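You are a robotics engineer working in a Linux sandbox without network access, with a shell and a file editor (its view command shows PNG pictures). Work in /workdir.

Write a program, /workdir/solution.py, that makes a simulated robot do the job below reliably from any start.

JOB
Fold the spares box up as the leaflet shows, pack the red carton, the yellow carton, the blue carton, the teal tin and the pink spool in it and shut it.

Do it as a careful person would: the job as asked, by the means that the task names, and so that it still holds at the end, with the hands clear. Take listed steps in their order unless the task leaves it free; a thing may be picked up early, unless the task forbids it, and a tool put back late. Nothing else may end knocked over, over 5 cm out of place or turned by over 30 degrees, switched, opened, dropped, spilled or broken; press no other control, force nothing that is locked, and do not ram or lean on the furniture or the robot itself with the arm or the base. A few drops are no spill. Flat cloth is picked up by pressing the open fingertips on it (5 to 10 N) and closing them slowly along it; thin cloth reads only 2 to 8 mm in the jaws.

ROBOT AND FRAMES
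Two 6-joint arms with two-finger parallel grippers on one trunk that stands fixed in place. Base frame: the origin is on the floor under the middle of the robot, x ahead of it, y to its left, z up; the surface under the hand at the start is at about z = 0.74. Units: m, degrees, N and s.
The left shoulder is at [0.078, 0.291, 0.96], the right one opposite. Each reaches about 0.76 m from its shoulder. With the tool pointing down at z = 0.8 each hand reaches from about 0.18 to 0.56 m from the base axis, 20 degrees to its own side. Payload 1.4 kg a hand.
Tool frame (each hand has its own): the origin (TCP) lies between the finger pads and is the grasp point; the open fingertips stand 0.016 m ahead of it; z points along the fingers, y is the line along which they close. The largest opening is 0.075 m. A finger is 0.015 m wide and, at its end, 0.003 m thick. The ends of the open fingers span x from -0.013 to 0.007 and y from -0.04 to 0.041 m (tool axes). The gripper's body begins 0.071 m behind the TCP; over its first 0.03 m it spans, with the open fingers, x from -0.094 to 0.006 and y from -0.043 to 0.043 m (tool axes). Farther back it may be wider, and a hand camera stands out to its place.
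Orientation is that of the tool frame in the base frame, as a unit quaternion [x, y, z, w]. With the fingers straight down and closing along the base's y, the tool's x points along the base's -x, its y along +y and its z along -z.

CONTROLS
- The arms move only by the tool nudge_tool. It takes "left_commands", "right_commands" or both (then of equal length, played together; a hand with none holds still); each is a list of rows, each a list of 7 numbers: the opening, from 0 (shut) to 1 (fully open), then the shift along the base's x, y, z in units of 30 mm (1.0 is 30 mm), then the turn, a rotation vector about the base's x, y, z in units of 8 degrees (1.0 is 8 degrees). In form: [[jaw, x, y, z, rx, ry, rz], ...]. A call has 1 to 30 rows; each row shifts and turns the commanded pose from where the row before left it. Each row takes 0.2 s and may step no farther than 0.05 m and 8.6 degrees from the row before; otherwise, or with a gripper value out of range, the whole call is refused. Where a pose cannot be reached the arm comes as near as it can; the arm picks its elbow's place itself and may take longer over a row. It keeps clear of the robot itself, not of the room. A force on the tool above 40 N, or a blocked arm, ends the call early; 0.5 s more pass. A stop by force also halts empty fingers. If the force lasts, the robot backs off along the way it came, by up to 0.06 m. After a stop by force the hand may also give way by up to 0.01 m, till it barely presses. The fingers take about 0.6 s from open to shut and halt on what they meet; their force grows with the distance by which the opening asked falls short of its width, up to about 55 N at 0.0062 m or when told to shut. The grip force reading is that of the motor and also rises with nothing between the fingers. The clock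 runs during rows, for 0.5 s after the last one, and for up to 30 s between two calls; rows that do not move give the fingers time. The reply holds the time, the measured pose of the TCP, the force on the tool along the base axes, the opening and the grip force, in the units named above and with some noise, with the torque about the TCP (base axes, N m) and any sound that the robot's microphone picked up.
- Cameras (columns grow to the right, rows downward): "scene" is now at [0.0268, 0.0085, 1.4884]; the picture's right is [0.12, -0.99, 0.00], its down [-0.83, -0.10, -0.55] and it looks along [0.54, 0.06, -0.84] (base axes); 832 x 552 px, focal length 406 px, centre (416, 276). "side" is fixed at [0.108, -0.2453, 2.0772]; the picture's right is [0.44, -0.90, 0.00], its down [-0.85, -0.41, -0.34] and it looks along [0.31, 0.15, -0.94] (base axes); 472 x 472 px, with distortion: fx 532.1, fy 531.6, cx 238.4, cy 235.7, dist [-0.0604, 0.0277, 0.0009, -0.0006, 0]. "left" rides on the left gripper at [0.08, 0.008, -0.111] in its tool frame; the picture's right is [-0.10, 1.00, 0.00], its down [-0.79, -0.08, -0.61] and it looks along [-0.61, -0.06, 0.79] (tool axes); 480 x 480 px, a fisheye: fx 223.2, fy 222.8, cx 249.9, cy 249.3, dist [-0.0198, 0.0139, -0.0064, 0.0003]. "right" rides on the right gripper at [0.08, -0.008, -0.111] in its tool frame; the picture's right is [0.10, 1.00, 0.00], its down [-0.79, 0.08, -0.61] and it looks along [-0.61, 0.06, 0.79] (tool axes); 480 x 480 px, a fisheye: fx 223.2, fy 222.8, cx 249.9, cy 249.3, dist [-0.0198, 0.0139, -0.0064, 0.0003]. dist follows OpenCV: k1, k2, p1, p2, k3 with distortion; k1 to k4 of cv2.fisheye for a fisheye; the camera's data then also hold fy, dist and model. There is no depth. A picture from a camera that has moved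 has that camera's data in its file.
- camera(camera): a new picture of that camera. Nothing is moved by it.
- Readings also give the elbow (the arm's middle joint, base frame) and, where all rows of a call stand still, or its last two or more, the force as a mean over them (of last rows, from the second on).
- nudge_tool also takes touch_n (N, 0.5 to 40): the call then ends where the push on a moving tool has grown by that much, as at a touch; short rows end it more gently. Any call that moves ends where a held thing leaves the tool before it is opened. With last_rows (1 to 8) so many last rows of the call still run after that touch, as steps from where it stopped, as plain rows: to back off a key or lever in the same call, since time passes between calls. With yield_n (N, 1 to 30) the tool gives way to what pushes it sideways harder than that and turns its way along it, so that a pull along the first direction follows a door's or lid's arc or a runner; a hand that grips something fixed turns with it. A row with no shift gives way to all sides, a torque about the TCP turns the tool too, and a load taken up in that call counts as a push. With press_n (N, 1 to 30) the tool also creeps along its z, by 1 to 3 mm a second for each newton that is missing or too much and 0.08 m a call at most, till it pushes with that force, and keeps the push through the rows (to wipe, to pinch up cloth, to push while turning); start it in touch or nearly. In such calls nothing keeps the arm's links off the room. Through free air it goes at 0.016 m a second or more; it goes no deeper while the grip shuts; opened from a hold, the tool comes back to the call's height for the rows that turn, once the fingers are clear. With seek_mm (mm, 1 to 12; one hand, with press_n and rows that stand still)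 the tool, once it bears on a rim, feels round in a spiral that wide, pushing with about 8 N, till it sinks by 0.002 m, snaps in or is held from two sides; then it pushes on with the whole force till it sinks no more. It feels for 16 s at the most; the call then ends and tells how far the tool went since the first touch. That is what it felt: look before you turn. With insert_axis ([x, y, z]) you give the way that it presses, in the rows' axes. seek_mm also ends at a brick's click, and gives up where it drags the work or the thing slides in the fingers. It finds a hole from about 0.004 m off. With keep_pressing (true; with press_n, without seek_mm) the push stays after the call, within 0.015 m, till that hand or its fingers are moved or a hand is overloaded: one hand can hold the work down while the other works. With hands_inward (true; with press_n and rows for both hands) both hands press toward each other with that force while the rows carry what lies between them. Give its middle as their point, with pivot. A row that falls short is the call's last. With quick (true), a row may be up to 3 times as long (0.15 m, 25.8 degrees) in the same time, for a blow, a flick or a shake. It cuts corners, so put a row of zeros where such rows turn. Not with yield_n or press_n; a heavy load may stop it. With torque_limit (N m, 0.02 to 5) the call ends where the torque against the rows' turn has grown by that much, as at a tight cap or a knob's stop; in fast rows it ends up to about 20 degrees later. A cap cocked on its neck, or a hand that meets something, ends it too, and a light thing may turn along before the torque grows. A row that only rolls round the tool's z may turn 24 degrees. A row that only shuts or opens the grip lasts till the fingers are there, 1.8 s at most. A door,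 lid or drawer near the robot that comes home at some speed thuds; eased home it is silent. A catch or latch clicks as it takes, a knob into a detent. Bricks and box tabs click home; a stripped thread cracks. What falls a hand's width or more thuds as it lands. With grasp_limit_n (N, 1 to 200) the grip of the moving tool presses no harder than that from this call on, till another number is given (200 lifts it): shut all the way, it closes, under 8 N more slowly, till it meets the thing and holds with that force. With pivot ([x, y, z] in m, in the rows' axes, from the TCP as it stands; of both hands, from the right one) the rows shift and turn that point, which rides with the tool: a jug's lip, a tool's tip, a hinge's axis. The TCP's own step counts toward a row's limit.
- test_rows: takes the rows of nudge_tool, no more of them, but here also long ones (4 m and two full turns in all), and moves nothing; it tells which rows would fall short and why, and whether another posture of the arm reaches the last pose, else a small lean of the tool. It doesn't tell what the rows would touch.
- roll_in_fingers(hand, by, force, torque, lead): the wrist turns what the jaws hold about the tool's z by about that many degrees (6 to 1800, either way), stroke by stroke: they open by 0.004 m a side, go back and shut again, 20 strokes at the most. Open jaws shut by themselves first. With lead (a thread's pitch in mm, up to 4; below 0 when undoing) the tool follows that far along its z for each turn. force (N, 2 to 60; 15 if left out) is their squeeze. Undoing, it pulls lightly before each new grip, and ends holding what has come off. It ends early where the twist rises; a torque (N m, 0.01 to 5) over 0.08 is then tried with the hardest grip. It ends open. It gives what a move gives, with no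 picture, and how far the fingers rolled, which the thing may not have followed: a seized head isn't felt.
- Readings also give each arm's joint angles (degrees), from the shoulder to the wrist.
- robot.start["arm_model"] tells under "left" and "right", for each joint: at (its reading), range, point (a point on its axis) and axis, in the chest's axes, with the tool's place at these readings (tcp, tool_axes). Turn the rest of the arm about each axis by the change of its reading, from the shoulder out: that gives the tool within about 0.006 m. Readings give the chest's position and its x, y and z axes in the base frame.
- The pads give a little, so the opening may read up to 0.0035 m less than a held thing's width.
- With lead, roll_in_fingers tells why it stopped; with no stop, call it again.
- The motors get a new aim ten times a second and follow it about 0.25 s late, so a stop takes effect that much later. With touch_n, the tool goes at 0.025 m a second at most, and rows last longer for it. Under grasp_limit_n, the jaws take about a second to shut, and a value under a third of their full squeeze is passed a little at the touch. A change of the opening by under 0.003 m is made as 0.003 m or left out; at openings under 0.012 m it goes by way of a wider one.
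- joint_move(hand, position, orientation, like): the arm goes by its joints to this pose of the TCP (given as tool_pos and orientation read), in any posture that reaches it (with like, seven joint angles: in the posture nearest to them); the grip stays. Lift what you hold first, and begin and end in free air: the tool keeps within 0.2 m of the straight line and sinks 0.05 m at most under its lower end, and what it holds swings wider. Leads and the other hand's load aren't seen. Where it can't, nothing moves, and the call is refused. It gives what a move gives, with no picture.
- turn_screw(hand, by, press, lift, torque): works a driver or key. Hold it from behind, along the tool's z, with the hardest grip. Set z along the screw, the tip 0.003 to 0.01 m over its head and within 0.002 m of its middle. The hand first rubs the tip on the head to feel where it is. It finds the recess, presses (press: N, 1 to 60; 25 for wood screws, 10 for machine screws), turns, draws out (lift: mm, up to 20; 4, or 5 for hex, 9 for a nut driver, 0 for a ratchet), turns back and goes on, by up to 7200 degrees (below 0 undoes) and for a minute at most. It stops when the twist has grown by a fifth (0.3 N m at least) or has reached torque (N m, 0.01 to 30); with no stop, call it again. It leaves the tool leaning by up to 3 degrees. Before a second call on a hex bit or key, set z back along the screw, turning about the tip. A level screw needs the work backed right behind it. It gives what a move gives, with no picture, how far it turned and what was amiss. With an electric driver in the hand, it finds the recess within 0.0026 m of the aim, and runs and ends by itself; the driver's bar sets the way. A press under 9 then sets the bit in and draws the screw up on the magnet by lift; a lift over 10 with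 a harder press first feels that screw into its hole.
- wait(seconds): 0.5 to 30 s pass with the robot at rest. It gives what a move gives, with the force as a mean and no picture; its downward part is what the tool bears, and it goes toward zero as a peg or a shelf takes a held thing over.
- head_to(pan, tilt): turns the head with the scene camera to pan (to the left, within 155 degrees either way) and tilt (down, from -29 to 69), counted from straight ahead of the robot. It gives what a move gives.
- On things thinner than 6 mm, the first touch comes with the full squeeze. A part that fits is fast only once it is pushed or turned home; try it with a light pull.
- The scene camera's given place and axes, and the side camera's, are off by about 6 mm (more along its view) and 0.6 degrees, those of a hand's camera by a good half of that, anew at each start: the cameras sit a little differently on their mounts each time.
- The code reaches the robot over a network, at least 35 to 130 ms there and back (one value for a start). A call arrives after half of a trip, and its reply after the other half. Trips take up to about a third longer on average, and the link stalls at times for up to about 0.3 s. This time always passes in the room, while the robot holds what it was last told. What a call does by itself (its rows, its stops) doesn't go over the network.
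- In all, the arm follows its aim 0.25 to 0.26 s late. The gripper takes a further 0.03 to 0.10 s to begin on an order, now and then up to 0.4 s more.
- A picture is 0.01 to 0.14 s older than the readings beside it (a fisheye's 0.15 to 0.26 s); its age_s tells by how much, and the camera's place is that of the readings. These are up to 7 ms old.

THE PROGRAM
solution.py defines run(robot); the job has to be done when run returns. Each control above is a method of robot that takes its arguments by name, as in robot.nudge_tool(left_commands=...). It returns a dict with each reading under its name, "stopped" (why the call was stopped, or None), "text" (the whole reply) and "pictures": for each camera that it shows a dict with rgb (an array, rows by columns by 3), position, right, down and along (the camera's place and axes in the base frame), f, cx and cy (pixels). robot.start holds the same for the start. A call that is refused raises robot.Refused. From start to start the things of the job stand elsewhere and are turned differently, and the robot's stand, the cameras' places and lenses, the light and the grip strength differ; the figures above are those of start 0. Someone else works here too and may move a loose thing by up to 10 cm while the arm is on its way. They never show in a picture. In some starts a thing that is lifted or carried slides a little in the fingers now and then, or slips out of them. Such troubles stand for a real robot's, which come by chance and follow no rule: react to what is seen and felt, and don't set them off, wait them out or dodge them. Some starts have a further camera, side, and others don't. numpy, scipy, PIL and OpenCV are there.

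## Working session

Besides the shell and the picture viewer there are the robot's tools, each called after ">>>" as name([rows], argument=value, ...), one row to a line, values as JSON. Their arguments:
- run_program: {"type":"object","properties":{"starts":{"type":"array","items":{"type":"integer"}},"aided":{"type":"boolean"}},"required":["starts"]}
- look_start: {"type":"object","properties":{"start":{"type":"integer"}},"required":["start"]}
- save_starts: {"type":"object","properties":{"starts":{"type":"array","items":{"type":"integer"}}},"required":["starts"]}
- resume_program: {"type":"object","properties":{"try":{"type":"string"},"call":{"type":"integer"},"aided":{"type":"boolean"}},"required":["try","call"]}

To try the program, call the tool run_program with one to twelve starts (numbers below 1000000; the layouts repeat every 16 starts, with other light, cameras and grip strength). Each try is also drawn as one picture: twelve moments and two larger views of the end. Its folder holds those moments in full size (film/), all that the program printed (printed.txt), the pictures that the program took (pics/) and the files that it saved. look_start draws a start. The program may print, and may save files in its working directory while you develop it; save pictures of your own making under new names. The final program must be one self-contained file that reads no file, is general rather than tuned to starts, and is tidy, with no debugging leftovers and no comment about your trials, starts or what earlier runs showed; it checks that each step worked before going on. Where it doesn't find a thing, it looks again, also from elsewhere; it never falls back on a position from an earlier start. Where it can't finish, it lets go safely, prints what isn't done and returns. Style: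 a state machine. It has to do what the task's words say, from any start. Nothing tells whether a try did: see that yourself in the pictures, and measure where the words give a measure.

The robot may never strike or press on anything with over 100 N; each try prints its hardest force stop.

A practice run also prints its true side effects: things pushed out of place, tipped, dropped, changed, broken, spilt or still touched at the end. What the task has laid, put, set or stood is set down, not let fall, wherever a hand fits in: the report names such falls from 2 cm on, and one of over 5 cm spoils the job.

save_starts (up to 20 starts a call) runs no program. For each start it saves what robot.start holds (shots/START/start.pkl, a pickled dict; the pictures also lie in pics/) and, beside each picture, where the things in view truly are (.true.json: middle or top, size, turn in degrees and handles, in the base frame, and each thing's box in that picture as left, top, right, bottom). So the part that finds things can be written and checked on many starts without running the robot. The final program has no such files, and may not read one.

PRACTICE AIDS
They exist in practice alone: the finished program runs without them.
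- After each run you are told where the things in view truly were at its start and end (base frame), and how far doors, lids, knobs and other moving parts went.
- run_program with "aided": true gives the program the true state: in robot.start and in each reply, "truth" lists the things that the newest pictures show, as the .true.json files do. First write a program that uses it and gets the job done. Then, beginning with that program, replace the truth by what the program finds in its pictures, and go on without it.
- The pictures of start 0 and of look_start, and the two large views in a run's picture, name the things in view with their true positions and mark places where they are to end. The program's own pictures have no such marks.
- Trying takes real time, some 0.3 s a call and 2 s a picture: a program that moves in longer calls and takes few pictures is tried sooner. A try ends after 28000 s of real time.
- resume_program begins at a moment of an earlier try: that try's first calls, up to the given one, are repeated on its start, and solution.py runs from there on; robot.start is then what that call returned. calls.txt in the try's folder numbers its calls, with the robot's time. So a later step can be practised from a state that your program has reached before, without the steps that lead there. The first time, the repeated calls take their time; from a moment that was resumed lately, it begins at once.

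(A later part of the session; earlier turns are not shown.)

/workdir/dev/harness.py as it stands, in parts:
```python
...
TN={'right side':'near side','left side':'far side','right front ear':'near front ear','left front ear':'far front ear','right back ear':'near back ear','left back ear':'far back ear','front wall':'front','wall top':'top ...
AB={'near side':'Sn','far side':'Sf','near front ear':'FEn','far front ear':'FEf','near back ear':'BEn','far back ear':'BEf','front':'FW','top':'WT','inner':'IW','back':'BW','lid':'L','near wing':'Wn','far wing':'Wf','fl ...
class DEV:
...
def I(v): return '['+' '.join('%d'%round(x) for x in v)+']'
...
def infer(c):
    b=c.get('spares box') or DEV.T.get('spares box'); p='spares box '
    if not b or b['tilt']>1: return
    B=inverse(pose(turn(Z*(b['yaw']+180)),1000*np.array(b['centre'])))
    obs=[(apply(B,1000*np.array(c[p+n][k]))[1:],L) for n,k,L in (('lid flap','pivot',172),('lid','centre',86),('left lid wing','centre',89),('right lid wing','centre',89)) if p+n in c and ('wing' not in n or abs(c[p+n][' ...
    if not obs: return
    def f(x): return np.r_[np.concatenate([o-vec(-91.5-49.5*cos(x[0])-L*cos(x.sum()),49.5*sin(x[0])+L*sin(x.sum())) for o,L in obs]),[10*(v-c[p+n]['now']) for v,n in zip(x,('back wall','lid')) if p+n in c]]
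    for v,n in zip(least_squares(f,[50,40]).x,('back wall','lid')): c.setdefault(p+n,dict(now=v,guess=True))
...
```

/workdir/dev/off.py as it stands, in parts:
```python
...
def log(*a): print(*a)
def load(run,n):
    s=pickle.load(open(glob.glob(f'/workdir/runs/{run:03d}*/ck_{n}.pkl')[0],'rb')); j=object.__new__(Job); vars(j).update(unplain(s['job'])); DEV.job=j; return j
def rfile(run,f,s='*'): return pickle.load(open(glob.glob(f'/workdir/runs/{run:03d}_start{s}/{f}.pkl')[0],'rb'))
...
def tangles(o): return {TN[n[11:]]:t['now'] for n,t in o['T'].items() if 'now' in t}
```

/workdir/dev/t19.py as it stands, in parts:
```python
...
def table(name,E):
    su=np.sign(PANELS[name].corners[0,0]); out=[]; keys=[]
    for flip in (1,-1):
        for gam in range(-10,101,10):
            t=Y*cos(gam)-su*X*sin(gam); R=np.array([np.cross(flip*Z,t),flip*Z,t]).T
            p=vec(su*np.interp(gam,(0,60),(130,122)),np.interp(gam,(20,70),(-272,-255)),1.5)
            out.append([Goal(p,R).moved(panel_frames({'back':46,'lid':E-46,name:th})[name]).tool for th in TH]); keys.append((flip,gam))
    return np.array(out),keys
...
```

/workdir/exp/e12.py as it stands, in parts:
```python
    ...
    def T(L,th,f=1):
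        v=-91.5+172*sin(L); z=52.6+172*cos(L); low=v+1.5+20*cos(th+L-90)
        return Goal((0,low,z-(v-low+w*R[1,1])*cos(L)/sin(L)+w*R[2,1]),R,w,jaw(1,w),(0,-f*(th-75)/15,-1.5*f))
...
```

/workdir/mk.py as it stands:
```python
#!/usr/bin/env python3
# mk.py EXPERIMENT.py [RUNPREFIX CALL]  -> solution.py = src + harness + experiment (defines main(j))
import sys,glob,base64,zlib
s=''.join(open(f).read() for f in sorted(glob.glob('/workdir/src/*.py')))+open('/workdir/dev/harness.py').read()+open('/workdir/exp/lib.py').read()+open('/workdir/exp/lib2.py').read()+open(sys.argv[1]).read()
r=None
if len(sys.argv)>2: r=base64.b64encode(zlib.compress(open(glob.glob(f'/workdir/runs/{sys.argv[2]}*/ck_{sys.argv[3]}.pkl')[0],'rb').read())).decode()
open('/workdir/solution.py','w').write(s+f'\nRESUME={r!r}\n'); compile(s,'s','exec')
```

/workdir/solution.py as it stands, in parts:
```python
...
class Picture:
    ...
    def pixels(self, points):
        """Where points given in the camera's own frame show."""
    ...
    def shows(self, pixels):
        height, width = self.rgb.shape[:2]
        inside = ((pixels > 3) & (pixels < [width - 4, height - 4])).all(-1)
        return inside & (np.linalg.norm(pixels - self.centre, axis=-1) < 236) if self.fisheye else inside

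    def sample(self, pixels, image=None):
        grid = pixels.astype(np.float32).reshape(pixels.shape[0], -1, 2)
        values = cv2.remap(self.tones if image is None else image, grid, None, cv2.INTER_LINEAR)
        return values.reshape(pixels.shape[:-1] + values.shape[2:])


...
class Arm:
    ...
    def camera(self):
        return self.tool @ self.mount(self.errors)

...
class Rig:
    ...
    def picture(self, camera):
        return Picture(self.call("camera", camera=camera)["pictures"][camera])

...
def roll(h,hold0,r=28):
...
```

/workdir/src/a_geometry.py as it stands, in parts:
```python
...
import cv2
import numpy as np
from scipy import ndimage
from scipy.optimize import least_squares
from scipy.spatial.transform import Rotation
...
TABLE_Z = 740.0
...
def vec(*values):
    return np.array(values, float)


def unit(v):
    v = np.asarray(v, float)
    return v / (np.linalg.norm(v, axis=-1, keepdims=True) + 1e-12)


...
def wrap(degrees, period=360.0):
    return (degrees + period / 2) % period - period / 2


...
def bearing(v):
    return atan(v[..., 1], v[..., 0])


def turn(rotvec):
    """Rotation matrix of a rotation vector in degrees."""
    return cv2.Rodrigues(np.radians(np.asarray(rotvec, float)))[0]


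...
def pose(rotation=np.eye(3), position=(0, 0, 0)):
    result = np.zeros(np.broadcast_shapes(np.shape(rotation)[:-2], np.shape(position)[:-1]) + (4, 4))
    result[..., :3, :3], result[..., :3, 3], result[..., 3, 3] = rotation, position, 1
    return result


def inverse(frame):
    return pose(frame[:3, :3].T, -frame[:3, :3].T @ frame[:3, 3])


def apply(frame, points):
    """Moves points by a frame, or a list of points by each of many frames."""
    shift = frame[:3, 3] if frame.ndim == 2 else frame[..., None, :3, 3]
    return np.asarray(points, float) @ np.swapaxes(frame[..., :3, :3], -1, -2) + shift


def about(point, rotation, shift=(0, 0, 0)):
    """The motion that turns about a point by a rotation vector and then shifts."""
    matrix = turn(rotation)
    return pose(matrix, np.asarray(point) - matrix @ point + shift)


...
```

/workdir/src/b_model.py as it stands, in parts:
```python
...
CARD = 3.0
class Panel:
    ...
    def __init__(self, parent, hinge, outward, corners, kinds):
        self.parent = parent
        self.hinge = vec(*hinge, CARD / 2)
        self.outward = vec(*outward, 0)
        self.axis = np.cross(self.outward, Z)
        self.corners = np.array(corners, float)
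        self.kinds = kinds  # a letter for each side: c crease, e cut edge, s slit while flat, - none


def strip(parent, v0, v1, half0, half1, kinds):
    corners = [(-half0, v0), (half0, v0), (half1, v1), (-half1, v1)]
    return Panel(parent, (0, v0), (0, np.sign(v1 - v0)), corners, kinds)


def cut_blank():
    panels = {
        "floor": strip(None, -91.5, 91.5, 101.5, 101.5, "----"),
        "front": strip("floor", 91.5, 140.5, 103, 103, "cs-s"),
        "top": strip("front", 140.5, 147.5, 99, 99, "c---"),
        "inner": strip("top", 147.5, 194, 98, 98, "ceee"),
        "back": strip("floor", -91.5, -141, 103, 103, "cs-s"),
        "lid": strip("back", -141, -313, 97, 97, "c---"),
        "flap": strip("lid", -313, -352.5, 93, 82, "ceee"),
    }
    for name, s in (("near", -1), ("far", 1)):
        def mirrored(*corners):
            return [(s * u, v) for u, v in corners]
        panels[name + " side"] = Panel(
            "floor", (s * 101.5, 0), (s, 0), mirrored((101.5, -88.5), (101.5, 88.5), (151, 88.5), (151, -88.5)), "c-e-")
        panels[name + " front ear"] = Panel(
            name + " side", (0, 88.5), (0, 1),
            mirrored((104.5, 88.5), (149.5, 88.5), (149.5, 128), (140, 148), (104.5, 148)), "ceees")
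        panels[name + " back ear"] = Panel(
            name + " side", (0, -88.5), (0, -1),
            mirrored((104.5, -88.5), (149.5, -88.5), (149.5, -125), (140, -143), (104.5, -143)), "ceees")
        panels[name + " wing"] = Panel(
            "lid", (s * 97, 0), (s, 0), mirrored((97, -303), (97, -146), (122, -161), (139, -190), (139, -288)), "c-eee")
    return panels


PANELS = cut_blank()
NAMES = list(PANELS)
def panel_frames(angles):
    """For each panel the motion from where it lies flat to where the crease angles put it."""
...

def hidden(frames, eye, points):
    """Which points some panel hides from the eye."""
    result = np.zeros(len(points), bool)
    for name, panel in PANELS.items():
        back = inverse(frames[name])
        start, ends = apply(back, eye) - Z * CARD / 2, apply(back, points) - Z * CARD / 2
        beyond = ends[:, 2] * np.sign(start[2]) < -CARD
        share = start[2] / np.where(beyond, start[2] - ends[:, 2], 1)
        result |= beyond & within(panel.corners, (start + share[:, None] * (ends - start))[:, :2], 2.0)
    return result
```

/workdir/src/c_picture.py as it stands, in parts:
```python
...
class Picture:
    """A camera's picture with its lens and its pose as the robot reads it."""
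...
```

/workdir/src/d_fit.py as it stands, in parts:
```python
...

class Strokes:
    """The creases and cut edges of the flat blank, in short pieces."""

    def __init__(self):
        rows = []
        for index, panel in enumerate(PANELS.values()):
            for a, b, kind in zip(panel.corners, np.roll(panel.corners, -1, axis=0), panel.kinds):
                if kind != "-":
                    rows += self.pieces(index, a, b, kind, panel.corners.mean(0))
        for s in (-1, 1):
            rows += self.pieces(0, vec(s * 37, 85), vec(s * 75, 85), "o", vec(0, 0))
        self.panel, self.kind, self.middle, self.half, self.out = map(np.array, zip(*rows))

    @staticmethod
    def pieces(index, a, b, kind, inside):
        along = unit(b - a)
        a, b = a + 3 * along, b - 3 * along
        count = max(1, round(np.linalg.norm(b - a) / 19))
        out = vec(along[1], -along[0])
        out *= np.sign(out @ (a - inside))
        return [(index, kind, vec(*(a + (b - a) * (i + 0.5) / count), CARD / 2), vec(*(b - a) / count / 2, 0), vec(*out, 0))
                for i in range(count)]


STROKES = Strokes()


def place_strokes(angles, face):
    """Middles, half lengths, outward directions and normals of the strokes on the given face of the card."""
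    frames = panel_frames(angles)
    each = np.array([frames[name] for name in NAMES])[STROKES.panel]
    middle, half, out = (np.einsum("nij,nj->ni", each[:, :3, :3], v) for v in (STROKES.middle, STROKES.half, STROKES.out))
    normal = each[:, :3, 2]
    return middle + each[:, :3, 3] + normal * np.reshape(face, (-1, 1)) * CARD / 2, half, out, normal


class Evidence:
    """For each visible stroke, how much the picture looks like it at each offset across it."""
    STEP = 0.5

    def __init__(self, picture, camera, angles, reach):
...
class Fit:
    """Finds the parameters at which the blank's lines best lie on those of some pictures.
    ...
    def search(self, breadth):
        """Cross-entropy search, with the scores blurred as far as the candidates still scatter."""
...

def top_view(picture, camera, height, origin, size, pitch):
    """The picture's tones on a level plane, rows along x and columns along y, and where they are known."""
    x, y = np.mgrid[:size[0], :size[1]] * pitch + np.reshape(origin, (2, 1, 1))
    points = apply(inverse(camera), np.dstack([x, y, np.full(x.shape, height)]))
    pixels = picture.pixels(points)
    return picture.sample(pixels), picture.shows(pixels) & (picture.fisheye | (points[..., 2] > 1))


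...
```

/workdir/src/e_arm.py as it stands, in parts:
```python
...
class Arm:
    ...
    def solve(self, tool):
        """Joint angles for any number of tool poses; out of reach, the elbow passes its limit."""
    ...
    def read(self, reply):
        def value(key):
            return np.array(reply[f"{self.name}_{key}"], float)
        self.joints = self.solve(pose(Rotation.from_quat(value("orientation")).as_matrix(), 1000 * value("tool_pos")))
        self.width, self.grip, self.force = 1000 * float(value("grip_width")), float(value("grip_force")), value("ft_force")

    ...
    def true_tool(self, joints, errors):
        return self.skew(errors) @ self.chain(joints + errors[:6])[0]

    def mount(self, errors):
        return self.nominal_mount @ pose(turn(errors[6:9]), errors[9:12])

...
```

View /tmp/a.png

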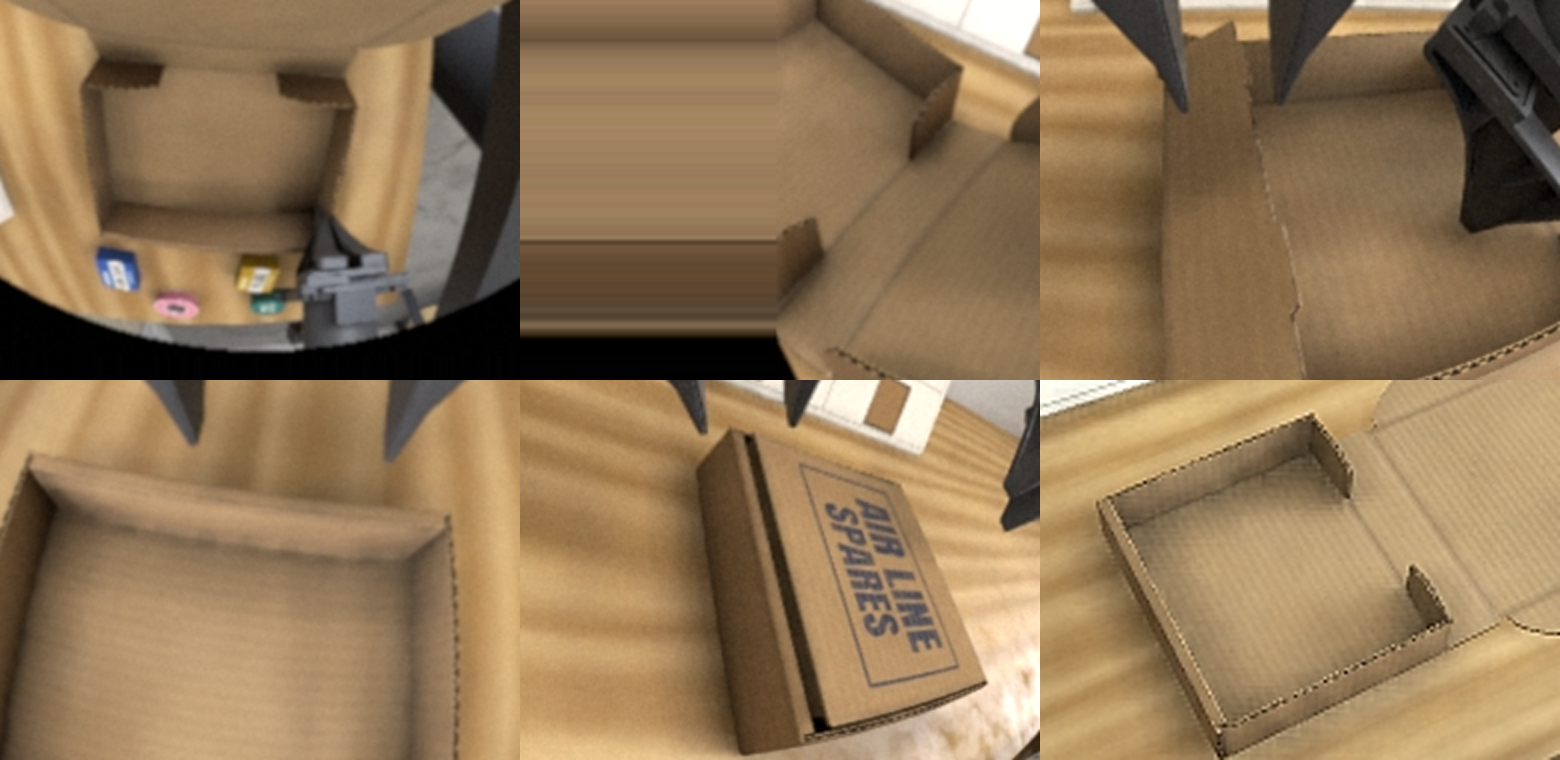

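```bash
cd /workdir && cat > dev/mkset.py <<'E'
exec(open('/workdir/dev/off.py').read())
S=[]
for run in list(range(21,37))+list(range(38,53))+[54,58,59,60,62,63,64,65,66,67,69]:
    out=rfile(run,'out'); k=0
    while k<len(out):
        g=[out[k]]; k+=1
        while k<len(out) and out[k]['n']==g[-1]['n']+1: g.append(out[k]); k+=1
        pics={c:(d,o['cam']) for o in g for c,d in o['pictures'].items()}
        if 'scene' not in pics or len(pics)<2: continue
        cur={t['name']:t for o in g for t in o.get('truth',[])}
        if 'spares box' not in cur: continue
        DEV.T=g[-1]['T']; infer(cur); b=cur['spares box']
        if b['tilt']>1: continue
        ang=dict.fromkeys(NAMES[1:],0.); ang.update(tangles(g[-1])); fresh={TN[n[11:]]:t['now'] for n,t in cur.items() if 'now' in t}; ang.update(fresh)
        S.append(dict(id=(run,k-len(g)),pics=pics,ang=ang,fresh=list(fresh),true=pose(turn(Z*(b['yaw']+180)),(*(1000*np.array(b['centre'][:2])),TABLE_Z)),box=g[-1]['box'],head=g[-1]['head'],last={k:v for k,v in (g[-1]['last'] or {}).items() if k!='pictures'}))
print(len(S)); pickle.dump(S,open('/workdir/dev/set1.pkl','wb'))
d=np.array([s['box'][:2,3]-s['true'][:2,3] for s in S]); print(np.median(d,0), cur['spares box'])
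E
python3 dev/mkset.py
cat > dev/ev1.py <<'E'
exec(open('/workdir/dev/off.py').read())
import sys
if len(sys.argv)>2: exec(open(sys.argv[2]).read())
from multiprocessing import Pool
S=pickle.load(open('/workdir/dev/set1.pkl','rb')); J=load(58,330)
use=sys.argv[1]
def one(i,draw=False):
    s=S[i]; r=np.random.default_rng(i); names=[n for n in NAMES[1:] if abs(s['ang'][n])>1.5 and not (n in('front','top','inner','near front ear','far front ear') and s['ang']['inner']>85)]
    box=s['true']@about((0,0,0),Z*r.normal(0,2),(*r.normal(0,7,2),0)); a0={n:v+(n in names)*r.normal(0,5) for n,v in s['ang'].items()}
    cs=[c for c in s['pics'] if use=='both' or (c=='scene')==(use=='scene')][:2]; P=[Picture(s['pics'][c][0]) for c in cs]
    C=[p.pose@s['head'] if c=='scene' else J.arms[c].true_tool(J.arms[c].solve(p.pose@inverse(J.arms[c].nominal_mount)),J.arms[c].errors)@J.arms[c].mount(J.arms[c].errors) for c,p in zip(cs,P)]
    def placed(x): return box@about((0,0,0),Z*x[0],(x[1],x[2],0))
    def model(x): return [inverse(placed(x))@(k if c=='scene' else about(apply(k,(0,0,140)),x[3:6],x[6:9])@k) for c,k in zip(cs,C)],{**a0,**{n:a0[n]+d for n,d in zip(names,x[9:])}}
    t=time.time(); f=Fit(P,model,[2.5,9,9,.4,.4,1,1,1,1]+[6]*len(names)); t=time.time()-t
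    if draw: return f
    return np.r_[(placed(f.x)-s['true'])[:2,3],wrap(bearing(placed(f.x)[:3,0])-bearing(s['true'][:3,0]))],{n:(f.angles[n]-s['ang'][n],e) for n,e in zip(names,f.error[9:]) if n in s['fresh']},f.matched,f.share,t
if __name__=='__main__' and len(sys.argv)<4:
    with Pool(2) as p: R=p.map(one,range(len(S)))
    d=np.array([r[0] for r in R]); m=np.median(d,0); e=np.abs(d-m); print('bias',m,'p50',np.percentile(e,50,0),'p90',np.percentile(e,90,0),'max',e.max(0),'match',np.median([r[2] for r in R]),'share %.2f t %.2f'%(np.median([r[3] for r in R]),np.mean([r[4] for r in R])))
    print('worst',[(int(i),*S[i]['id'],int(e[i,:2].max())) for i in np.argsort(-e[:,:2].max(1))[:5]])
    for key in ('side','ear','front$','inner','back$','lid','wing','flap'):
        v=np.array([(*x,i) for i,r in enumerate(R) for n,x in r[1].items() if re.search(key,n)]); a=np.abs(v[:,0]); print('%-7s'%key,len(v),'bias %.1f'%np.median(v[:,0]),np.percentile(a,(50,80,95)),'told %.1f'%np.median(v[:,1]),v[np.argsort(-a)[:4],2].astype(int))
E
export OMP_NUM_THREADS=1 OPENBLAS_NUM_THREADS=1; for u in hand scene both; do python3 dev/ev1.py $u; done
```

```text
137
[8.5 1.6] {'name': 'spares box', 'centre': [0.397, -0.097, 0.741], 'size': [0.203, 0.183, 0.003], 'yaw': 175.0, 'tilt': 0, 'foot_top_z': [0.74, 0.743]}
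bias [8.3 0.9 0.3] p50 [1.8 1.5 0.3] p90 [5.4 5.1 0.8] max [45.7 16.7  2.6] match 78.0 share 0.79 t 0.19
worst [(13, 24, 0, 45), (26, 28, 6, 42), (105, 62, 12, 16), (111, 63, 2, 14), (95, 60, 0, 12)]
side    179 bias 1.6 [3.6 6.4 9.7] told 1.1 [ 9 29 10 63]
ear     333 bias 0.3 [2.8 6.2 9.4] told 1.5 [ 42  50  95 105]
front$  6 bias -0.5 [0.5 3.8 6.7] told 0.6 [47 58 46 63]
inner   9 bias -3.0 [4.1 4.8 5.8] told 2.2 [58 45 47 62]
back$   53 bias 0.7 [1.6 3.6 6.4] told 1.2 [ 93 103 101 105]
lid     50 bias -0.7 [2.  4.9 6.9] told 1.4 [131  94 101 124]
wing    62 bias -1.7 [ 3.7  7.  10.5] told 4.1 [ 95 135  79 132]
flap    43 bias -0.8 [2.4 6.5 9. ] told 1.7 [103 133 119 110]
bias [8.  0.8 0.3] p50 [1.3 0.5 0.3] p90 [20.6  2.3  0.7] max [41.3 17.6  2.1] match 70.0 share 0.88 t 0.20
worst [(13, 24, 0, 41), (125, 66, 0, 33), (14, 24, 2, 32), (116, 63, 26, 29), (127, 66, 4, 24)]
side    179 bias -0.9 [ 3.4  7.5 13.7] told 2.1 [51 76 29 70]
ear     333 bias 0.4 [ 3.8  7.6 13.3] told 2.2 [51 76 70 77]
front$  6 bias 1.0 [ 2.6  7.9 10.6] told 1.2 [47 48 58 57]
inner   9 bias -0.1 [2.5 7.3 8.2] told 5.2 [63 46 56 47]
back$   53 bias -1.0 [1.7 3.7 7. ] told 1.9 [124 128  95  90]
lid     50 bias 0.6 [2.  4.8 7.4] told 1.9 [ 87 115 136  90]
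wing    62 bias -1.4 [ 4.   7.4 12.3] told 3.8 [124 115 136 135]
flap    43 bias -0.7 [ 4.3  6.8 10.4] told 3.9 [ 94 115 103 102]
bias [8.7 0.7 0.2] p50 [1.  0.5 0.3] p90 [3.  2.1 0.6] max [23.5  6.8  2.1] match 150.0 share 0.83 t 0.36
worst [(136, 69, 3, 23), (126, 66, 2, 12), (118, 65, 2, 11), (111, 63, 2, 10), (93, 59, 18, 9)]
side    179 bias 1.4 [3.  5.2 9.2] told 0.9 [29 36 63 63]
ear     333 bias 0.7 [ 2.8  5.7 11.7] told 1.2 [ 95 101  57  64]
front$  6 bias -0.2 [ 0.3  2.6 13.4] told 0.5 [47 58 46 57]
inner   9 bias -2.3 [3.  5.2 5.6] told 2.0 [58 45 62 56]
back$   53 bias 0.6 [1.  2.1 4.9] told 0.9 [136 111 135 104]
lid     50 bias -0.0 [1.3 3.3 7.4] told 1.2 [131  87 111 136]
wing    62 bias -2.5 [ 4.9  7.5 12.8] told 2.1 [ 95  93 135 125]
flap    43 bias -0.5 [3.7 5.5 7.7] told 1.3 [105  95 117 133]
```

```bash
cd /workdir && cat > dev/t32.py <<'E'
exec(open('/workdir/dev/off.py').read())
from collections import defaultdict
D=defaultdict(list); SZ={}
for run in list(range(20,70)):
    if run in(37,53): continue
    for o in rfile(run,'out'):
        cur={t['name']:t for t in o.get('truth',[])}; b=cur.get('spares box')
        if not b or b['tilt']: continue
        B=inverse(pose(turn(Z*(b['yaw']+180)),(*(1000*np.array(b['centre'][:2])),740)))
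        for n,t in cur.items():
            if 'now' in t and (abs(t['now'])<.7 or abs(t['now']-90)<1.5):
                n=TN[n[11:]]; par=PANELS[n].parent; pa=tangles(o).get(par,0)
                if abs(pa)>1 and abs(pa-90)>3: continue
                D[n,round(t['now']/90),round(pa/90)].append(np.r_[apply(B,1000*np.array(t['centre'])),apply(B,1000*np.array(t['pivot'])),1000*np.array(t['size'])])
for k in sorted(D):
    if 'far' not in k[0] or 'side' in k[0]: print(k,len(np.unique(D[k],axis=0)),np.unique(D[k],axis=0).mean(0))
print(t if 'now' in t else [t for t in cur.values() if 'now' in t][0])
E
python3 dev/t32.py
```

```text
Traceback (most recent call last):
  File "/workdir/dev/t32.py", line 14, in <module>
    D[n,round(t['now']/90),round(pa/90)].append(np.r_[apply(B,1000*np.array(t['centre'])),apply(B,1000*np.array(t['pivot'])),1000*np.array(t['size'])])
                                                                                                                                           ~^^^^^^^^
KeyError: 'size'
```

```bash
cd /workdir && sed -i "s/,1000\*np.array(t\['size'\])//" dev/t32.py && python3 dev/t32.py
```

```text
('back', 0, 0) 100 [   0.  -116.3    1.6    0.   -91.6    1.8]
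('back', 1, 0) 10 [  0.2 -91.5  26.    0.1 -91.6   1. ]
('far side', 0, 0) 17 [126.2  -0.1   1.9 101.5  -0.    1.7]
('far side', 1, 0) 57 [101.6   0.   26.  101.6   0.    1.6]
('flap', 0, 0) 31 [   0.1 -334.     2.    -0.1 -313.8    1. ]
('flap', 1, 1) 3 [-0.9 80.4 32.  -0.8 79.8 52. ]
('front', 0, 0) 57 [ -0.  116.2   1.8  -0.   91.5   1.3]
('front', 1, 0) 58 [ 0.1 91.9 26.1  0.1 91.6  1.4]
('inner', 0, 0) 42 [ -0.2 171.5   1.7  -0.1 147.4   1.6]
('inner', 1, 1) 45 [ 0.1 84.8 26.9  0.  85.3 51. ]
('lid', 0, 0) 51 [   0.2 -227.2    1.1    0.1 -140.6    1.2]
('lid', 1, 1) 2 [ -0.   -7.5  53.5   0.7 -93.7  50. ]
('near back ear', 0, 0) 7 [-125.7 -115.8    1.9 -126.7  -88.2    1.9]
('near back ear', 1, 1) 12 [ -74.   -88.4   26.  -101.4  -88.3   27. ]
('near front ear', 0, 0) 4 [-126.   117.7    1.8 -127.1   88.4    1.8]
('near front ear', 1, 1) 20 [ -72.3   88.6   26.1 -101.5   88.3   27.1]
('near side', 0, 0) 8 [-126.3    0.1    1.9 -101.5    0.1    1.8]
('near side', 1, 0) 76 [-101.4   -0.    26.  -101.4   -0.     1.5]
('near wing', 0, 0) 19 [-115.9 -230.7    1.9  -96.8 -227.4    1.2]
('near wing', 1, 1) 3 [-97.3  -3.4  32.3 -97.1  -7.1  51.3]
('top', 0, 0) 52 [ -0.  144.1   1.7  -0.1 140.5   1.8]
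('top', 1, 1) 42 [-0.  88.6 51.   0.  92.  50.3]
{'name': 'spares box lid', 'centre': [0.396, -0.105, 0.794], 'moves': 'turns', 'axis': [-1.0, 0.08, 0.0], 'pivot': [0.389, -0.191, 0.79], 'now': 90.6, 'shut_open': [90.0, 0.0]}
```

```bash
cd /workdir && cp -r src src_old && cp solution.py dev/sol_old.py && python3 - <<'E'
s=open('src/b_model.py').read()
s=s.replace('''"back": strip("floor", -91.5, -141, 103, 103, "cs-s"),
        "lid": strip("back", -141, -313, 97, 97, "c---"),
        "flap": strip("lid", -313, -352.5, 93, 82, "ceee"),''','''"back": strip("floor", -91.5, -140.6, 103, 103, "ce-e"),
        "lid": strip("back", -140.6, -313.5, 97, 97, "c---"),
        "flap": strip("lid", -313.5, -353, 93, 82, "ceee"),''').replace('"cs-s"','"ce-e"').replace('"ceees"','"ceeee"')
s=s.replace('''"lid", (s * 97, 0), (s, 0), mirrored((97, -303), (97, -146), (122, -161), (139, -190), (139, -288)), "c-eee")''','''"lid", (s * 97, 0), (s, 0),
            mirrored((97, -305), (97, -145), (111, -149), (123, -162), (138, -189), (138, -290)), "c-eeee")''')
s=s.replace("c crease, e cut edge, s slit while flat, - none","c its own crease, e cut edge, - neither")
s=s.replace('''        self.kinds = kinds ''','''        self.outline = np.c_[self.corners, np.full(len(corners), CARD / 2)]
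        self.kinds = kinds ''')
i=s.index('def hidden(')
s=s[:i]+'''class Solid:
    """The blank at some crease angles, each panel as the space behind eight planes: its sides, then its faces."""
    # what a surface's brightness and yellowness are made of: mean and spread of each feature's share in either
    LOOKS = np.array([
        (0, 0.15, 0, 0.03),  # normal along u
        (0, 0.15, 0, 0.03),  # normal along v
        (0.4, 0.2, -0.05, 0.04),  # normal upward
        (0.1, 0.1, 0.12, 0.06),  # table
        (-0.05, 0.05, 0, 0.03),  # outer face
        (-0.5, 0.2, 0, 0.05),  # rim across the flutes
        (-0.2, 0.2, 0, 0.05),  # rim along the flutes
        (-0.08, 0.04, 0, 0.02),  # crease line
        (-0.3, 0.2, 0, 0.05),  # slot
        (-0.2, 0.2, 0, 0.05),  # narrow nook
        (-0.3, 0.2, 0, 0.05),  # wide nook
    ])

    def __init__(self, angles):
        self.frames = np.array(list(panel_frames(angles).values()))
        self.backs = np.linalg.inv(self.frames)
        planes = SIDES.copy()
        planes[:, 0, 3] -= [min(abs(angles.get(name, 0)) / 90, 1) for name in NAMES]
        self.planes = np.float32(np.swapaxes(planes @ self.backs, 0, 1))

    def heights(self, points):
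        return self.planes[..., :3] @ np.float32(points).T + self.planes[..., 3:]

    def cast(self, eye, rays):
        """How far rays from the eye go, and the features of the surfaces that they meet."""
        slopes = self.planes[..., :3] @ np.float32(rays).T + np.float32(1e-9)
        crossings = -self.heights(eye[None]) / slopes
        entries = np.where(slopes < 0, crossings, 0)
        entry = entries.max(0)
        entry[entry > np.where(slopes > 0, crossings, np.inf).min(0)] = np.inf
        panel, to_table = entry.argmin(0), eye[2] / np.maximum(-rays[:, 2], 0.05)
        side = entries[:, panel, np.arange(len(rays))].argmax(0)
        card, depth = entry.min(0) < to_table, np.minimum(entry.min(0), to_table)
        points = eye + rays * depth[:, None]
        normals = np.where(card[:, None], self.planes[side, panel, :3], Z)
        flat = np.einsum("nij,nj->ni", self.backs[panel], np.c_[points, np.ones(len(rays))])
        inset = -np.einsum("nij,nj->ni", SIDES[panel], flat)
        line = np.exp(-0.5 * (np.where(CREASED[panel], inset, 99).min(1) / 1.5) ** 2) * card * (side == 7)
        slot = card & (panel == 0) & (np.abs(np.abs(flat[:, 0]) - 56) < 19) & (np.abs(flat[:, 1] - 85.3) < 2)
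        rim, fluted = card & CUT[panel, side], np.abs(SIDES[panel, side, 0]) > 0.4
        nooks = [1 - np.clip(self.heights(points + size * normals).max(0).min(0) / size, 0, 1) for size in (4, 20)]
        return depth, np.column_stack([normals, ~card, card & (side == 6), rim & fluted, rim & ~fluted, line, slot, *nooks])


def bounding_planes(panel):
    along = np.roll(panel.outline, -1, axis=0) - panel.outline
    normals = unit(np.cross(along, Z))
    normals *= np.sign(((panel.outline - panel.outline.mean(0)) * normals).sum(1))[:, None]
    sides = np.c_[normals, -(panel.outline * normals).sum(1)]
    return np.vstack([sides, [(0, 0, 1, -99)] * (6 - len(sides)) + [(0, 0, -1, 0), (0, 0, 1, -CARD)]])


SIDES = np.array([bounding_planes(panel) for panel in PANELS.values()])
CUT, CREASED = (np.array([[kind in kinds for kind in panel.kinds.ljust(8)] for panel in PANELS.values()]) for kinds in ("e", "c-"))


'''
open('src/b_model.py','w').write(s)
s=open('src/d_fit.py').read()
i=s.index('class Strokes'); k=s.index('def top_view')
s=s[:i]+'''class Strokes:
    """The creases and cut edges of the flat blank, in short pieces."""

    def __init__(self):
        lines = [(0, "o", vec(s * 37, 85, CARD), vec(s * 75, 85, CARD)) for s in (-1, 1)]
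        for index, panel in enumerate(PANELS.values()):
            lines += [(index, *line) for line in zip(panel.kinds, panel.outline, np.roll(panel.outline, -1, axis=0))]
        rows = []
        for index, kind, a, b in lines:
            a, b = a + 3 * unit(b - a), b - 3 * unit(b - a)
            count = max(1, round(np.linalg.norm(b - a) / 19)) * (kind != "-")
            rows += [(index, kind, a + (b - a) * (i + 0.5) / count, (b - a) / count / 2) for i in range(count)]
        self.panel, self.kind, self.middle, self.half = map(np.array, zip(*rows))

    def placed(self, angles, index):
        """Middles and half lengths of some strokes at the given crease angles."""
        frames = np.array(list(panel_frames(angles).values()))[self.panel[index]]
        middle, half = (np.einsum("nij,nj->ni", frames[:, :3, :3], v[index]) for v in (self.middle, self.half))
        return middle + frames[:, :3, 3], half


STROKES = Strokes()


class Evidence:
    """For each visible stroke and each offset across it, how much the picture there looks as the stroke should."""
    STEP, BLUR = 0.5, 0.9
    WINDOW = np.arange(-6.25, 6.3, STEP)
    GRAIN, DRIFT = (0.012, 0.008), (0.015, 0.006)  # noise of a profile's steps in either tone: each alone, and together

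    def __init__(self, picture, camera, angles, reach, panels):
        self.picture = picture
        eye, view = camera[:3, 3], inverse(camera)

        def show(points):
            return picture.pixels(apply(view, points))
        index = np.flatnonzero(np.isin(STROKES.panel, [NAMES.index(name) for name in panels]))
        middle, half = STROKES.placed(angles, index)
        solid, along = Solid(angles), show(middle + half) - show(middle - half)
        aside = unit(np.cross(half, middle - eye))
        depths = solid.cast(eye, unit(np.vstack([middle + 2.5 * aside, middle - 2.5 * aside]) - eye))[0].reshape(2, -1)
        keep = depths.max(0) > np.linalg.norm(middle - eye, axis=1) - 9
        keep &= picture.shows(show(middle)) & (np.linalg.norm(along, axis=1) > 3)
        self.index, self.offsets = index[keep], np.arange(-reach, reach + 0.1, self.STEP)
        middle, half, aside = middle[keep], half[keep], aside[keep]
        self.centre, self.across = show(middle), unit(along[keep, ::-1] * [1, -1])
        self.scores = self.clear = np.zeros((0, len(self.offsets)), bool)
        if keep.any():
            aside /= ((show(middle + aside) - self.centre) * self.across).sum(1)[:, None]
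            rays = unit(middle[:, None] + aside[:, None] * self.WINDOW[:, None] - eye)
            self.features = solid.cast(eye, rays.reshape(-1, 3))[1].reshape(*rays.shape[:2], -1)
            line = show(middle[:, None] + half[:, None] * np.linspace(-0.9, 0.9, 12)[:, None])
            span = np.arange(self.WINDOW[0] - reach, self.WINDOW[-1] + reach + 0.1, self.STEP)
            grid = line[:, :, None] + self.across[:, None, None] * span[:, None]
            self.rate(picture.sample(grid), picture.shows(grid))

    def rate(self, tones, shown):
        """Scores the odds that a profile's steps come from the expected surfaces rather than from plain card or table."""
        warm = tones[..., 1] + tones[..., 2]
        brown = shown & (np.abs(warm - np.percentile(warm[:, :, warm.shape[2] // 2], 65)) < 0.35)
        self.clear = sliding_window_view(brown.mean(1), len(self.WINDOW), axis=1)[..., 4:-4].min(2) > 0.7
        self.steps = np.diff(sliding_window_view(tones.mean(1), len(self.WINDOW), axis=1)[..., 2:-2:2])
        basis = np.diff(ndimage.gaussian_filter1d(self.features, self.BLUR / self.STEP, axis=1, mode="nearest")[:, 2:-2:2], axis=1)
        count, odds = basis.shape[1], 0
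        apart = np.subtract.outer(np.arange(count), np.arange(count))
        for tone in (0, 1):
            mean, spread = Solid.LOOKS.T[2 * tone:2 * tone + 2]
            plain = self.GRAIN[tone] ** 2 * np.eye(count) + self.DRIFT[tone] ** 2 * np.exp(-(apart / 4) ** 2)
            expected = basis @ mean
            cover = plain + (basis * spread ** 2) @ basis.swapaxes(1, 2) + np.eye(count) * (0.25 * expected[:, None]) ** 2
            odds += likelihood(self.steps[:, :, tone] - expected[:, None], cover) - likelihood(self.steps[:, :, tone], plain[None])
        self.scores = np.tanh(np.logaddexp(odds, -1.5) / 10) * self.clear

    def shifts(self, camera, angles):
        """How far across themselves the strokes move in the picture with another pose."""
        middle = STROKES.placed(angles, self.index)[0]
        return ((self.picture.pixels(apply(inverse(camera), middle)) - self.centre) * self.across).sum(1)


def likelihood(values, cover, freedom=5):
    """Log density of a heavy-tailed distribution, but for a constant."""
    square = ((values @ np.linalg.inv(cover)) * values).sum(-1)
    return -0.5 * (np.linalg.slogdet(cover)[1][:, None] + (freedom + values.shape[-1]) * np.log1p(square / freedom))


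class Fit:
    """Finds the parameters at which the blank's lines best lie on those of some pictures.

    model(x) gives the cameras' poses in the box frame and the crease angles; spread is how far
    each parameter is expected to lie from zero.
    """

    def __init__(self, pictures, model, spread, panels=NAMES, passes=((45, 1.0), (20, 0.4), (5, 0))):
        self.pictures, self.model, self.spread, self.panels = pictures, model, np.asarray(spread, float), panels
        self.x = np.zeros(len(spread))
        self.random = np.random.default_rng(0)
        self.matched, self.share, self.merit, self.error = 0, 0.0, 0.0, self.spread
        self.seen = dict.fromkeys(NAMES, (0, 0))
        for reach, breadth in passes:
            if not self.linearise(reach):
                break
            if breadth:
                self.search(breadth)
            else:
                self.polish()
        self.cameras, self.angles = model(self.x)

    def linearise(self, reach):
        cameras, angles = self.model(self.x)
        self.evidence = [Evidence(p, c, angles, reach, self.panels) for p, c in zip(self.pictures, cameras)]
        self.scores = np.vstack([e.scores for e in self.evidence])
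        self.offsets = self.evidence[0].offsets
        columns = []
        for step in np.diag(self.spread * 0.01):
            cameras, angles = self.model(self.x + step)
            columns.append(np.concatenate([e.shifts(c, angles) for e, c in zip(self.evidence, cameras)]) / 0.01)
        self.slopes = np.array(columns).T
        return len(self.scores) >= 3

    def search(self, breadth):
        """Cross-entropy search, with the scores blurred as far as the candidates still scatter; then along single lines."""
        now = self.x / self.spread
        mean, cover = np.zeros(len(now)), np.eye(len(now)) * breadth ** 2
        rows = np.arange(len(self.scores))
        widths = vec(0.7, 1.5, 3, 6)
        blurred = np.array([ndimage.gaussian_filter1d(ndimage.maximum_filter1d(
            self.scores, 1 + 2 * int(w), axis=1), w / Evidence.STEP * 0.6, axis=1) for w in widths])

        def ranked(tries, scores):
            columns = np.clip((tries @ self.slopes.T - self.offsets[0]) / Evidence.STEP + 0.5, 0, len(self.offsets) - 1)
            return tries[np.argsort(0.25 * ((tries + now) ** 2).sum(1) - scores[rows, columns.astype(int)].sum(1))]
        for _ in range(14 * (len(now) > 1)):
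            tries = self.random.multivariate_normal(mean, cover, 1200, method="cholesky")
            level = np.abs(np.log((tries[:99] @ self.slopes.T).std(0)[:, None] * 0.35 / widths + 1e-9)).argmin(1)
            best = ranked(tries, blurred[level, rows])[:60]
            mean, cover = best.mean(0), 0.75 * np.cov(best.T) + 0.25 * cover
        loose = np.linalg.inv(self.slopes.T @ self.slopes + np.eye(len(now)))
        for line in [*np.eye(len(now)), *unit(loose), *np.eye(len(now))]:
            mean = ranked(mean + np.linspace(-3, 3, 101)[:, None] * line, blurred[0])[0]
        self.x = (now + mean) * self.spread

    def polish(self):
        """Robust least squares on the nearest peaks."""
        now, step = self.x / self.spread, np.zeros(len(self.x))
        scores = np.maximum(self.scores, 1e-3)
        for width in (2.0, 1.5, 1.0, 1.0):
            shifts = self.slopes @ step
            top = (scores * np.exp(-0.5 * ((self.offsets - shifts[:, None]) / (2 * width)) ** 2)).argmax(1)
            near = scores * (np.abs(self.offsets - self.offsets[top, None]) < 1.6)
            peaks, strength = near ** 6 @ self.offsets / (near ** 6).sum(1), near.max(1)
            weight = strength / (1 + ((peaks - shifts) / width) ** 2) ** 2
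            normal = (self.slopes.T * weight) @ self.slopes / 0.7 ** 2 + np.eye(len(now))
            step = np.linalg.solve(normal, self.slopes.T @ (weight * peaks) / 0.7 ** 2 - now)
        self.x = (now + step) * self.spread
        self.error = np.sqrt(np.diag(np.linalg.inv(normal))) * self.spread
        self.misses = peaks - self.slopes @ step
        self.hits = (np.abs(self.misses) < 1.5) & (strength > 0.15)
        clear = np.concatenate([e.clear[:, len(self.offsets) // 2] for e in self.evidence]) | self.hits
        panel = np.concatenate([STROKES.panel[e.index] for e in self.evidence])
        self.matched, self.share = int(self.hits.sum()), self.hits.sum() / max(1, clear.sum())
        self.merit = np.where(np.abs(self.offsets - (self.slopes @ step)[:, None]) < 0.8, self.scores, -1).max(1).sum()
        self.seen = {name: (int(self.hits[panel == i].sum()), int(clear[panel == i].sum())) for i, name in enumerate(NAMES)}


'''+s[k:]
open('src/d_fit.py','w').write(s)
s=open('src/a_geometry.py').read().replace('import numpy as np\n','import numpy as np\nfrom numpy.lib.stride_tricks import sliding_window_view\n'); open('src/a_geometry.py','w').write(s)
s=open('src_old/b_model.py').read(); open('dev/off.py','a').write(s[s.index('def hidden('):])
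E
./mk.py exp/e12.py; export OMP_NUM_THREADS=1 OPENBLAS_NUM_THREADS=1; for u in both; do python3 dev/ev1.py $u; done
```

```text
bias [8.4 0.7 0.3] p50 [0.7 0.4 0.3] p90 [1.5 1.2 0.6] max [10.3 11.2  1.3] match 186.0 share 0.87 t 0.33
worst [(111, 63, 2, 11), (38, 36, 0, 4), (87, 59, 6, 3), (123, 65, 23, 3), (99, 60, 8, 2)]
side    179 bias 0.2 [1.8 3.1 4.1] told 0.8 [ 54  48  38 118]
ear     333 bias -0.2 [1.9 4.  8.4] told 1.1 [ 54  35  50 115]
front$  6 bias -0.2 [ 2.4  9.  15.7] told 0.6 [47 63 48 58]
inner   9 bias -0.1 [ 1.7  4.3 12.3] told 2.2 [63 62 45 58]
back$   53 bias -0.3 [0.8 1.9 3.6] told 0.8 [111  87 118 106]
lid     50 bias 0.2 [0.6 2.  4.2] told 1.0 [131  87 111 118]
wing    62 bias -2.1 [ 3.2  5.1 10.3] told 1.6 [115 124 135 118]
flap    43 bias -1.2 [1.5 4.4 6.9] told 1.0 [103 124  87  93]
```

```bash
cd /workdir && cat > dev/learn.py <<'E'
exec(open('/workdir/dev/off.py').read())
import sys
from scipy.optimize import minimize
from multiprocessing import Pool
S=pickle.load(open('/workdir/dev/set1.pkl','rb')); J=load(58,330)
def one(i):
    s=S[i]; out=[]
    box=pose(position=(8.4,.7,0))@s['true']
    for c,(d,_) in s['pics'].items():
        p=Picture(d); A=J.arms.get(c); k=inverse(box)@(p.pose@s['head'] if c=='scene' else A.true_tool(A.solve(p.pose@inverse(A.nominal_mount)),A.errors)@A.mount(A.errors))
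        f=Fit([p],lambda x:([about((0,0,0),x[:3],x[3:])@k],s['ang']),[.3,.3,.6,2,2,1],passes=((8,.7),(4,0)))
        if f.share<.75 or f.matched<40: continue
        e=Evidence(p,f.cameras[0],s['ang'],4,NAMES); ok=e.clear[:,8]
        mid,half=STROKES.placed(s['ang'],e.index); fr=np.array(list(panel_frames(s['ang']).values()))[STROKES.panel[e.index]]
        o=unit(np.cross(STROKES.half[e.index],Z)); cen=np.array([P.outline.mean(0) for P in PANELS.values()])[STROKES.panel[e.index]]; o*=np.sign(((STROKES.middle[e.index]-cen)*o).sum(1))[:,None]
        o=np.einsum('nij,nj->ni',fr[:,:3,:3],o); g=((p.pixels(apply(inverse(f.cameras[0]),mid+o))-e.centre)*e.across).sum(1)
        out.append((e.features[ok],e.steps[ok][:,6:11],e.index[ok],g[ok],e.offsets[e.scores.argmax(1)][ok],e.scores.max(1)[ok],np.full(ok.sum(),['scene','left','right'].index(c)),e.steps[ok][:,0]))
    return out
with Pool(2) as p: R=sum(p.map(one,range(0,len(S))),[])
F,D,IX,G,PK,SC,C,_=[np.concatenate(x) for x in zip(*R)]; print(len(R),len(F))
line=np.cumsum(np.r_[0,(np.abs(np.diff(STROKES.half,axis=0)).sum(1)>1e-6)|(np.diff(STROKES.panel)!=0)])
t=''
for l in np.unique(line):
    m=(line[IX]==l)&(SC>.4)&(np.abs(G)>.4)&(np.abs(PK)<4); i=np.flatnonzero(line==l)
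    if m.sum()>15 and abs(np.median(PK[m]/G[m]))>.65: t+='%s%s %.1f; '%(AB.get(NAMES[STROKES.panel[i[0]]],'fl'),I(STROKES.middle[i].mean(0)[:2]),np.median(PK[m]/G[m]))
print(t)
sel=np.random.default_rng(0).permutation(len(F))[:2500]; F,D,C=F[sel],D[sel],C[sel]; D=D[np.arange(len(D)),np.clip(np.round(PK[sel]*2),-1,1).astype(int)+2]
def job(a):
    tone,blur=a
    basis=np.diff(ndimage.gaussian_filter1d(F,blur/.5,axis=1,mode='nearest')[:,2:-2:2],axis=1); n=basis.shape[1]; ap=np.subtract.outer(np.arange(n),np.arange(n)); K=F.shape[2]
    def nll(x):
        ex=basis@x[:K]; cov=(x[-3]/10)**2*np.eye(n)+(x[-2]/10)**2*np.exp(-(ap/4)**2)+(basis*x[K:2*K]**2)@basis.swapaxes(1,2)+np.eye(n)*(x[-1]*ex[:,None])**2
        return -likelihood((D[:,tone]-ex)[:,None],cov).mean()
    r=minimize(nll,np.r_[Solid.LOOKS[:,2*min(tone,1)],Solid.LOOKS[:,2*min(tone,1)+1],.1,.1,.25],method='BFGS',options=dict(maxiter=45))
    return a,r.fun,r.x
np.set_printoptions(precision=3)
with Pool(2) as p:
    for a,f,x in p.map(job,[(0,.6),(0,.9),(1,.9),(1,1.5),(2,1.2)]): K=F.shape[2]; print(a,'%.2f'%f,x[:K],'\n    ',np.abs(x[K:2*K]),x[-3:])
E
export OMP_NUM_THREADS=1 OPENBLAS_NUM_THREADS=1; time python3 dev/learn.py
```

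```text
231 25029
fl[56 85] 1.1; FW[-103 116] 0.9; IW[0 194] 1.0; BW[-103 -116] -1.1; Fl[88 -333] -1.1; Fl[-88 -333] -2.3; Sn[-102 0] -1.1; Sn[-151 0] -1.0; FEn[-150 108] -0.9; FEn[-145 138] -1.0; FEn[-122 148] -1.0; BEn[-150 -107] -1.1; BEn[-145 -134] -1.1; BEn[-122 -143] 0.9; Wn[-97 -225] -1.1; Wn[-117 -156] -1.0; Wn[-130 -176] -0.9; Wn[-138 -240] -1.1; FEf[127 88] 1.1; FEf[122 148] 1.0; BEf[150 -107] -1.6; BEf[145 -134] -1.2; BEf[122 -143] 0.8; Wf[117 -156] -1.1; Wf[130 -176] -1.3; 
(0, 0.6) -23.97 [ 0.002 -0.185  0.302  0.038 -0.158 -0.198 -0.241 -0.052 -0.216 -0.135 -0.126] 
     [0.139 0.102 0.061 0.084 0.184 0.105 0.109 0.087 0.144 0.134 0.138] [0.159 0.128 0.771]
(0, 0.9) -24.15 [ 0.083 -0.17   0.273 -0.029 -0.161 -0.26  -0.235 -0.036 -0.242 -0.111 -0.092] 
     [0.185 0.132 0.12  0.126 0.192 0.12  0.169 0.135 0.174 0.122 0.202] [0.128 0.126 1.043]
(1, 0.9) -32.38 [-0.078  0.044 -0.045  0.058  0.034  0.086 -0.05   0.007  0.053 -0.016 -0.004] 
     [0.076 0.044 0.036 0.048 0.033 0.047 0.054 0.018 0.013 0.043 0.029] [ 0.071 -0.043  1.785]
(1, 1.5) -31.69 [ 0.03   0.038 -0.066  0.091  0.021  0.041  0.006  0.     0.053 -0.009  0.001] 
     [0.002 0.052 0.026 0.005 0.001 0.051 0.069 0.    0.052 0.038 0.023] [ 0.079 -0.     2.759]
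(2, 1.2) -40.59 [-0.012  0.017 -0.036  0.019  0.011  0.028 -0.016  0.007  0.027 -0.002  0.001] 
     [0.017 0.022 0.005 0.016 0.009 0.022 0.031 0.008 0.002 0.019 0.016] [-0.042  0.     1.591]
real	0m41.880s
user	1m11.917s
sys	0m0.602s
```

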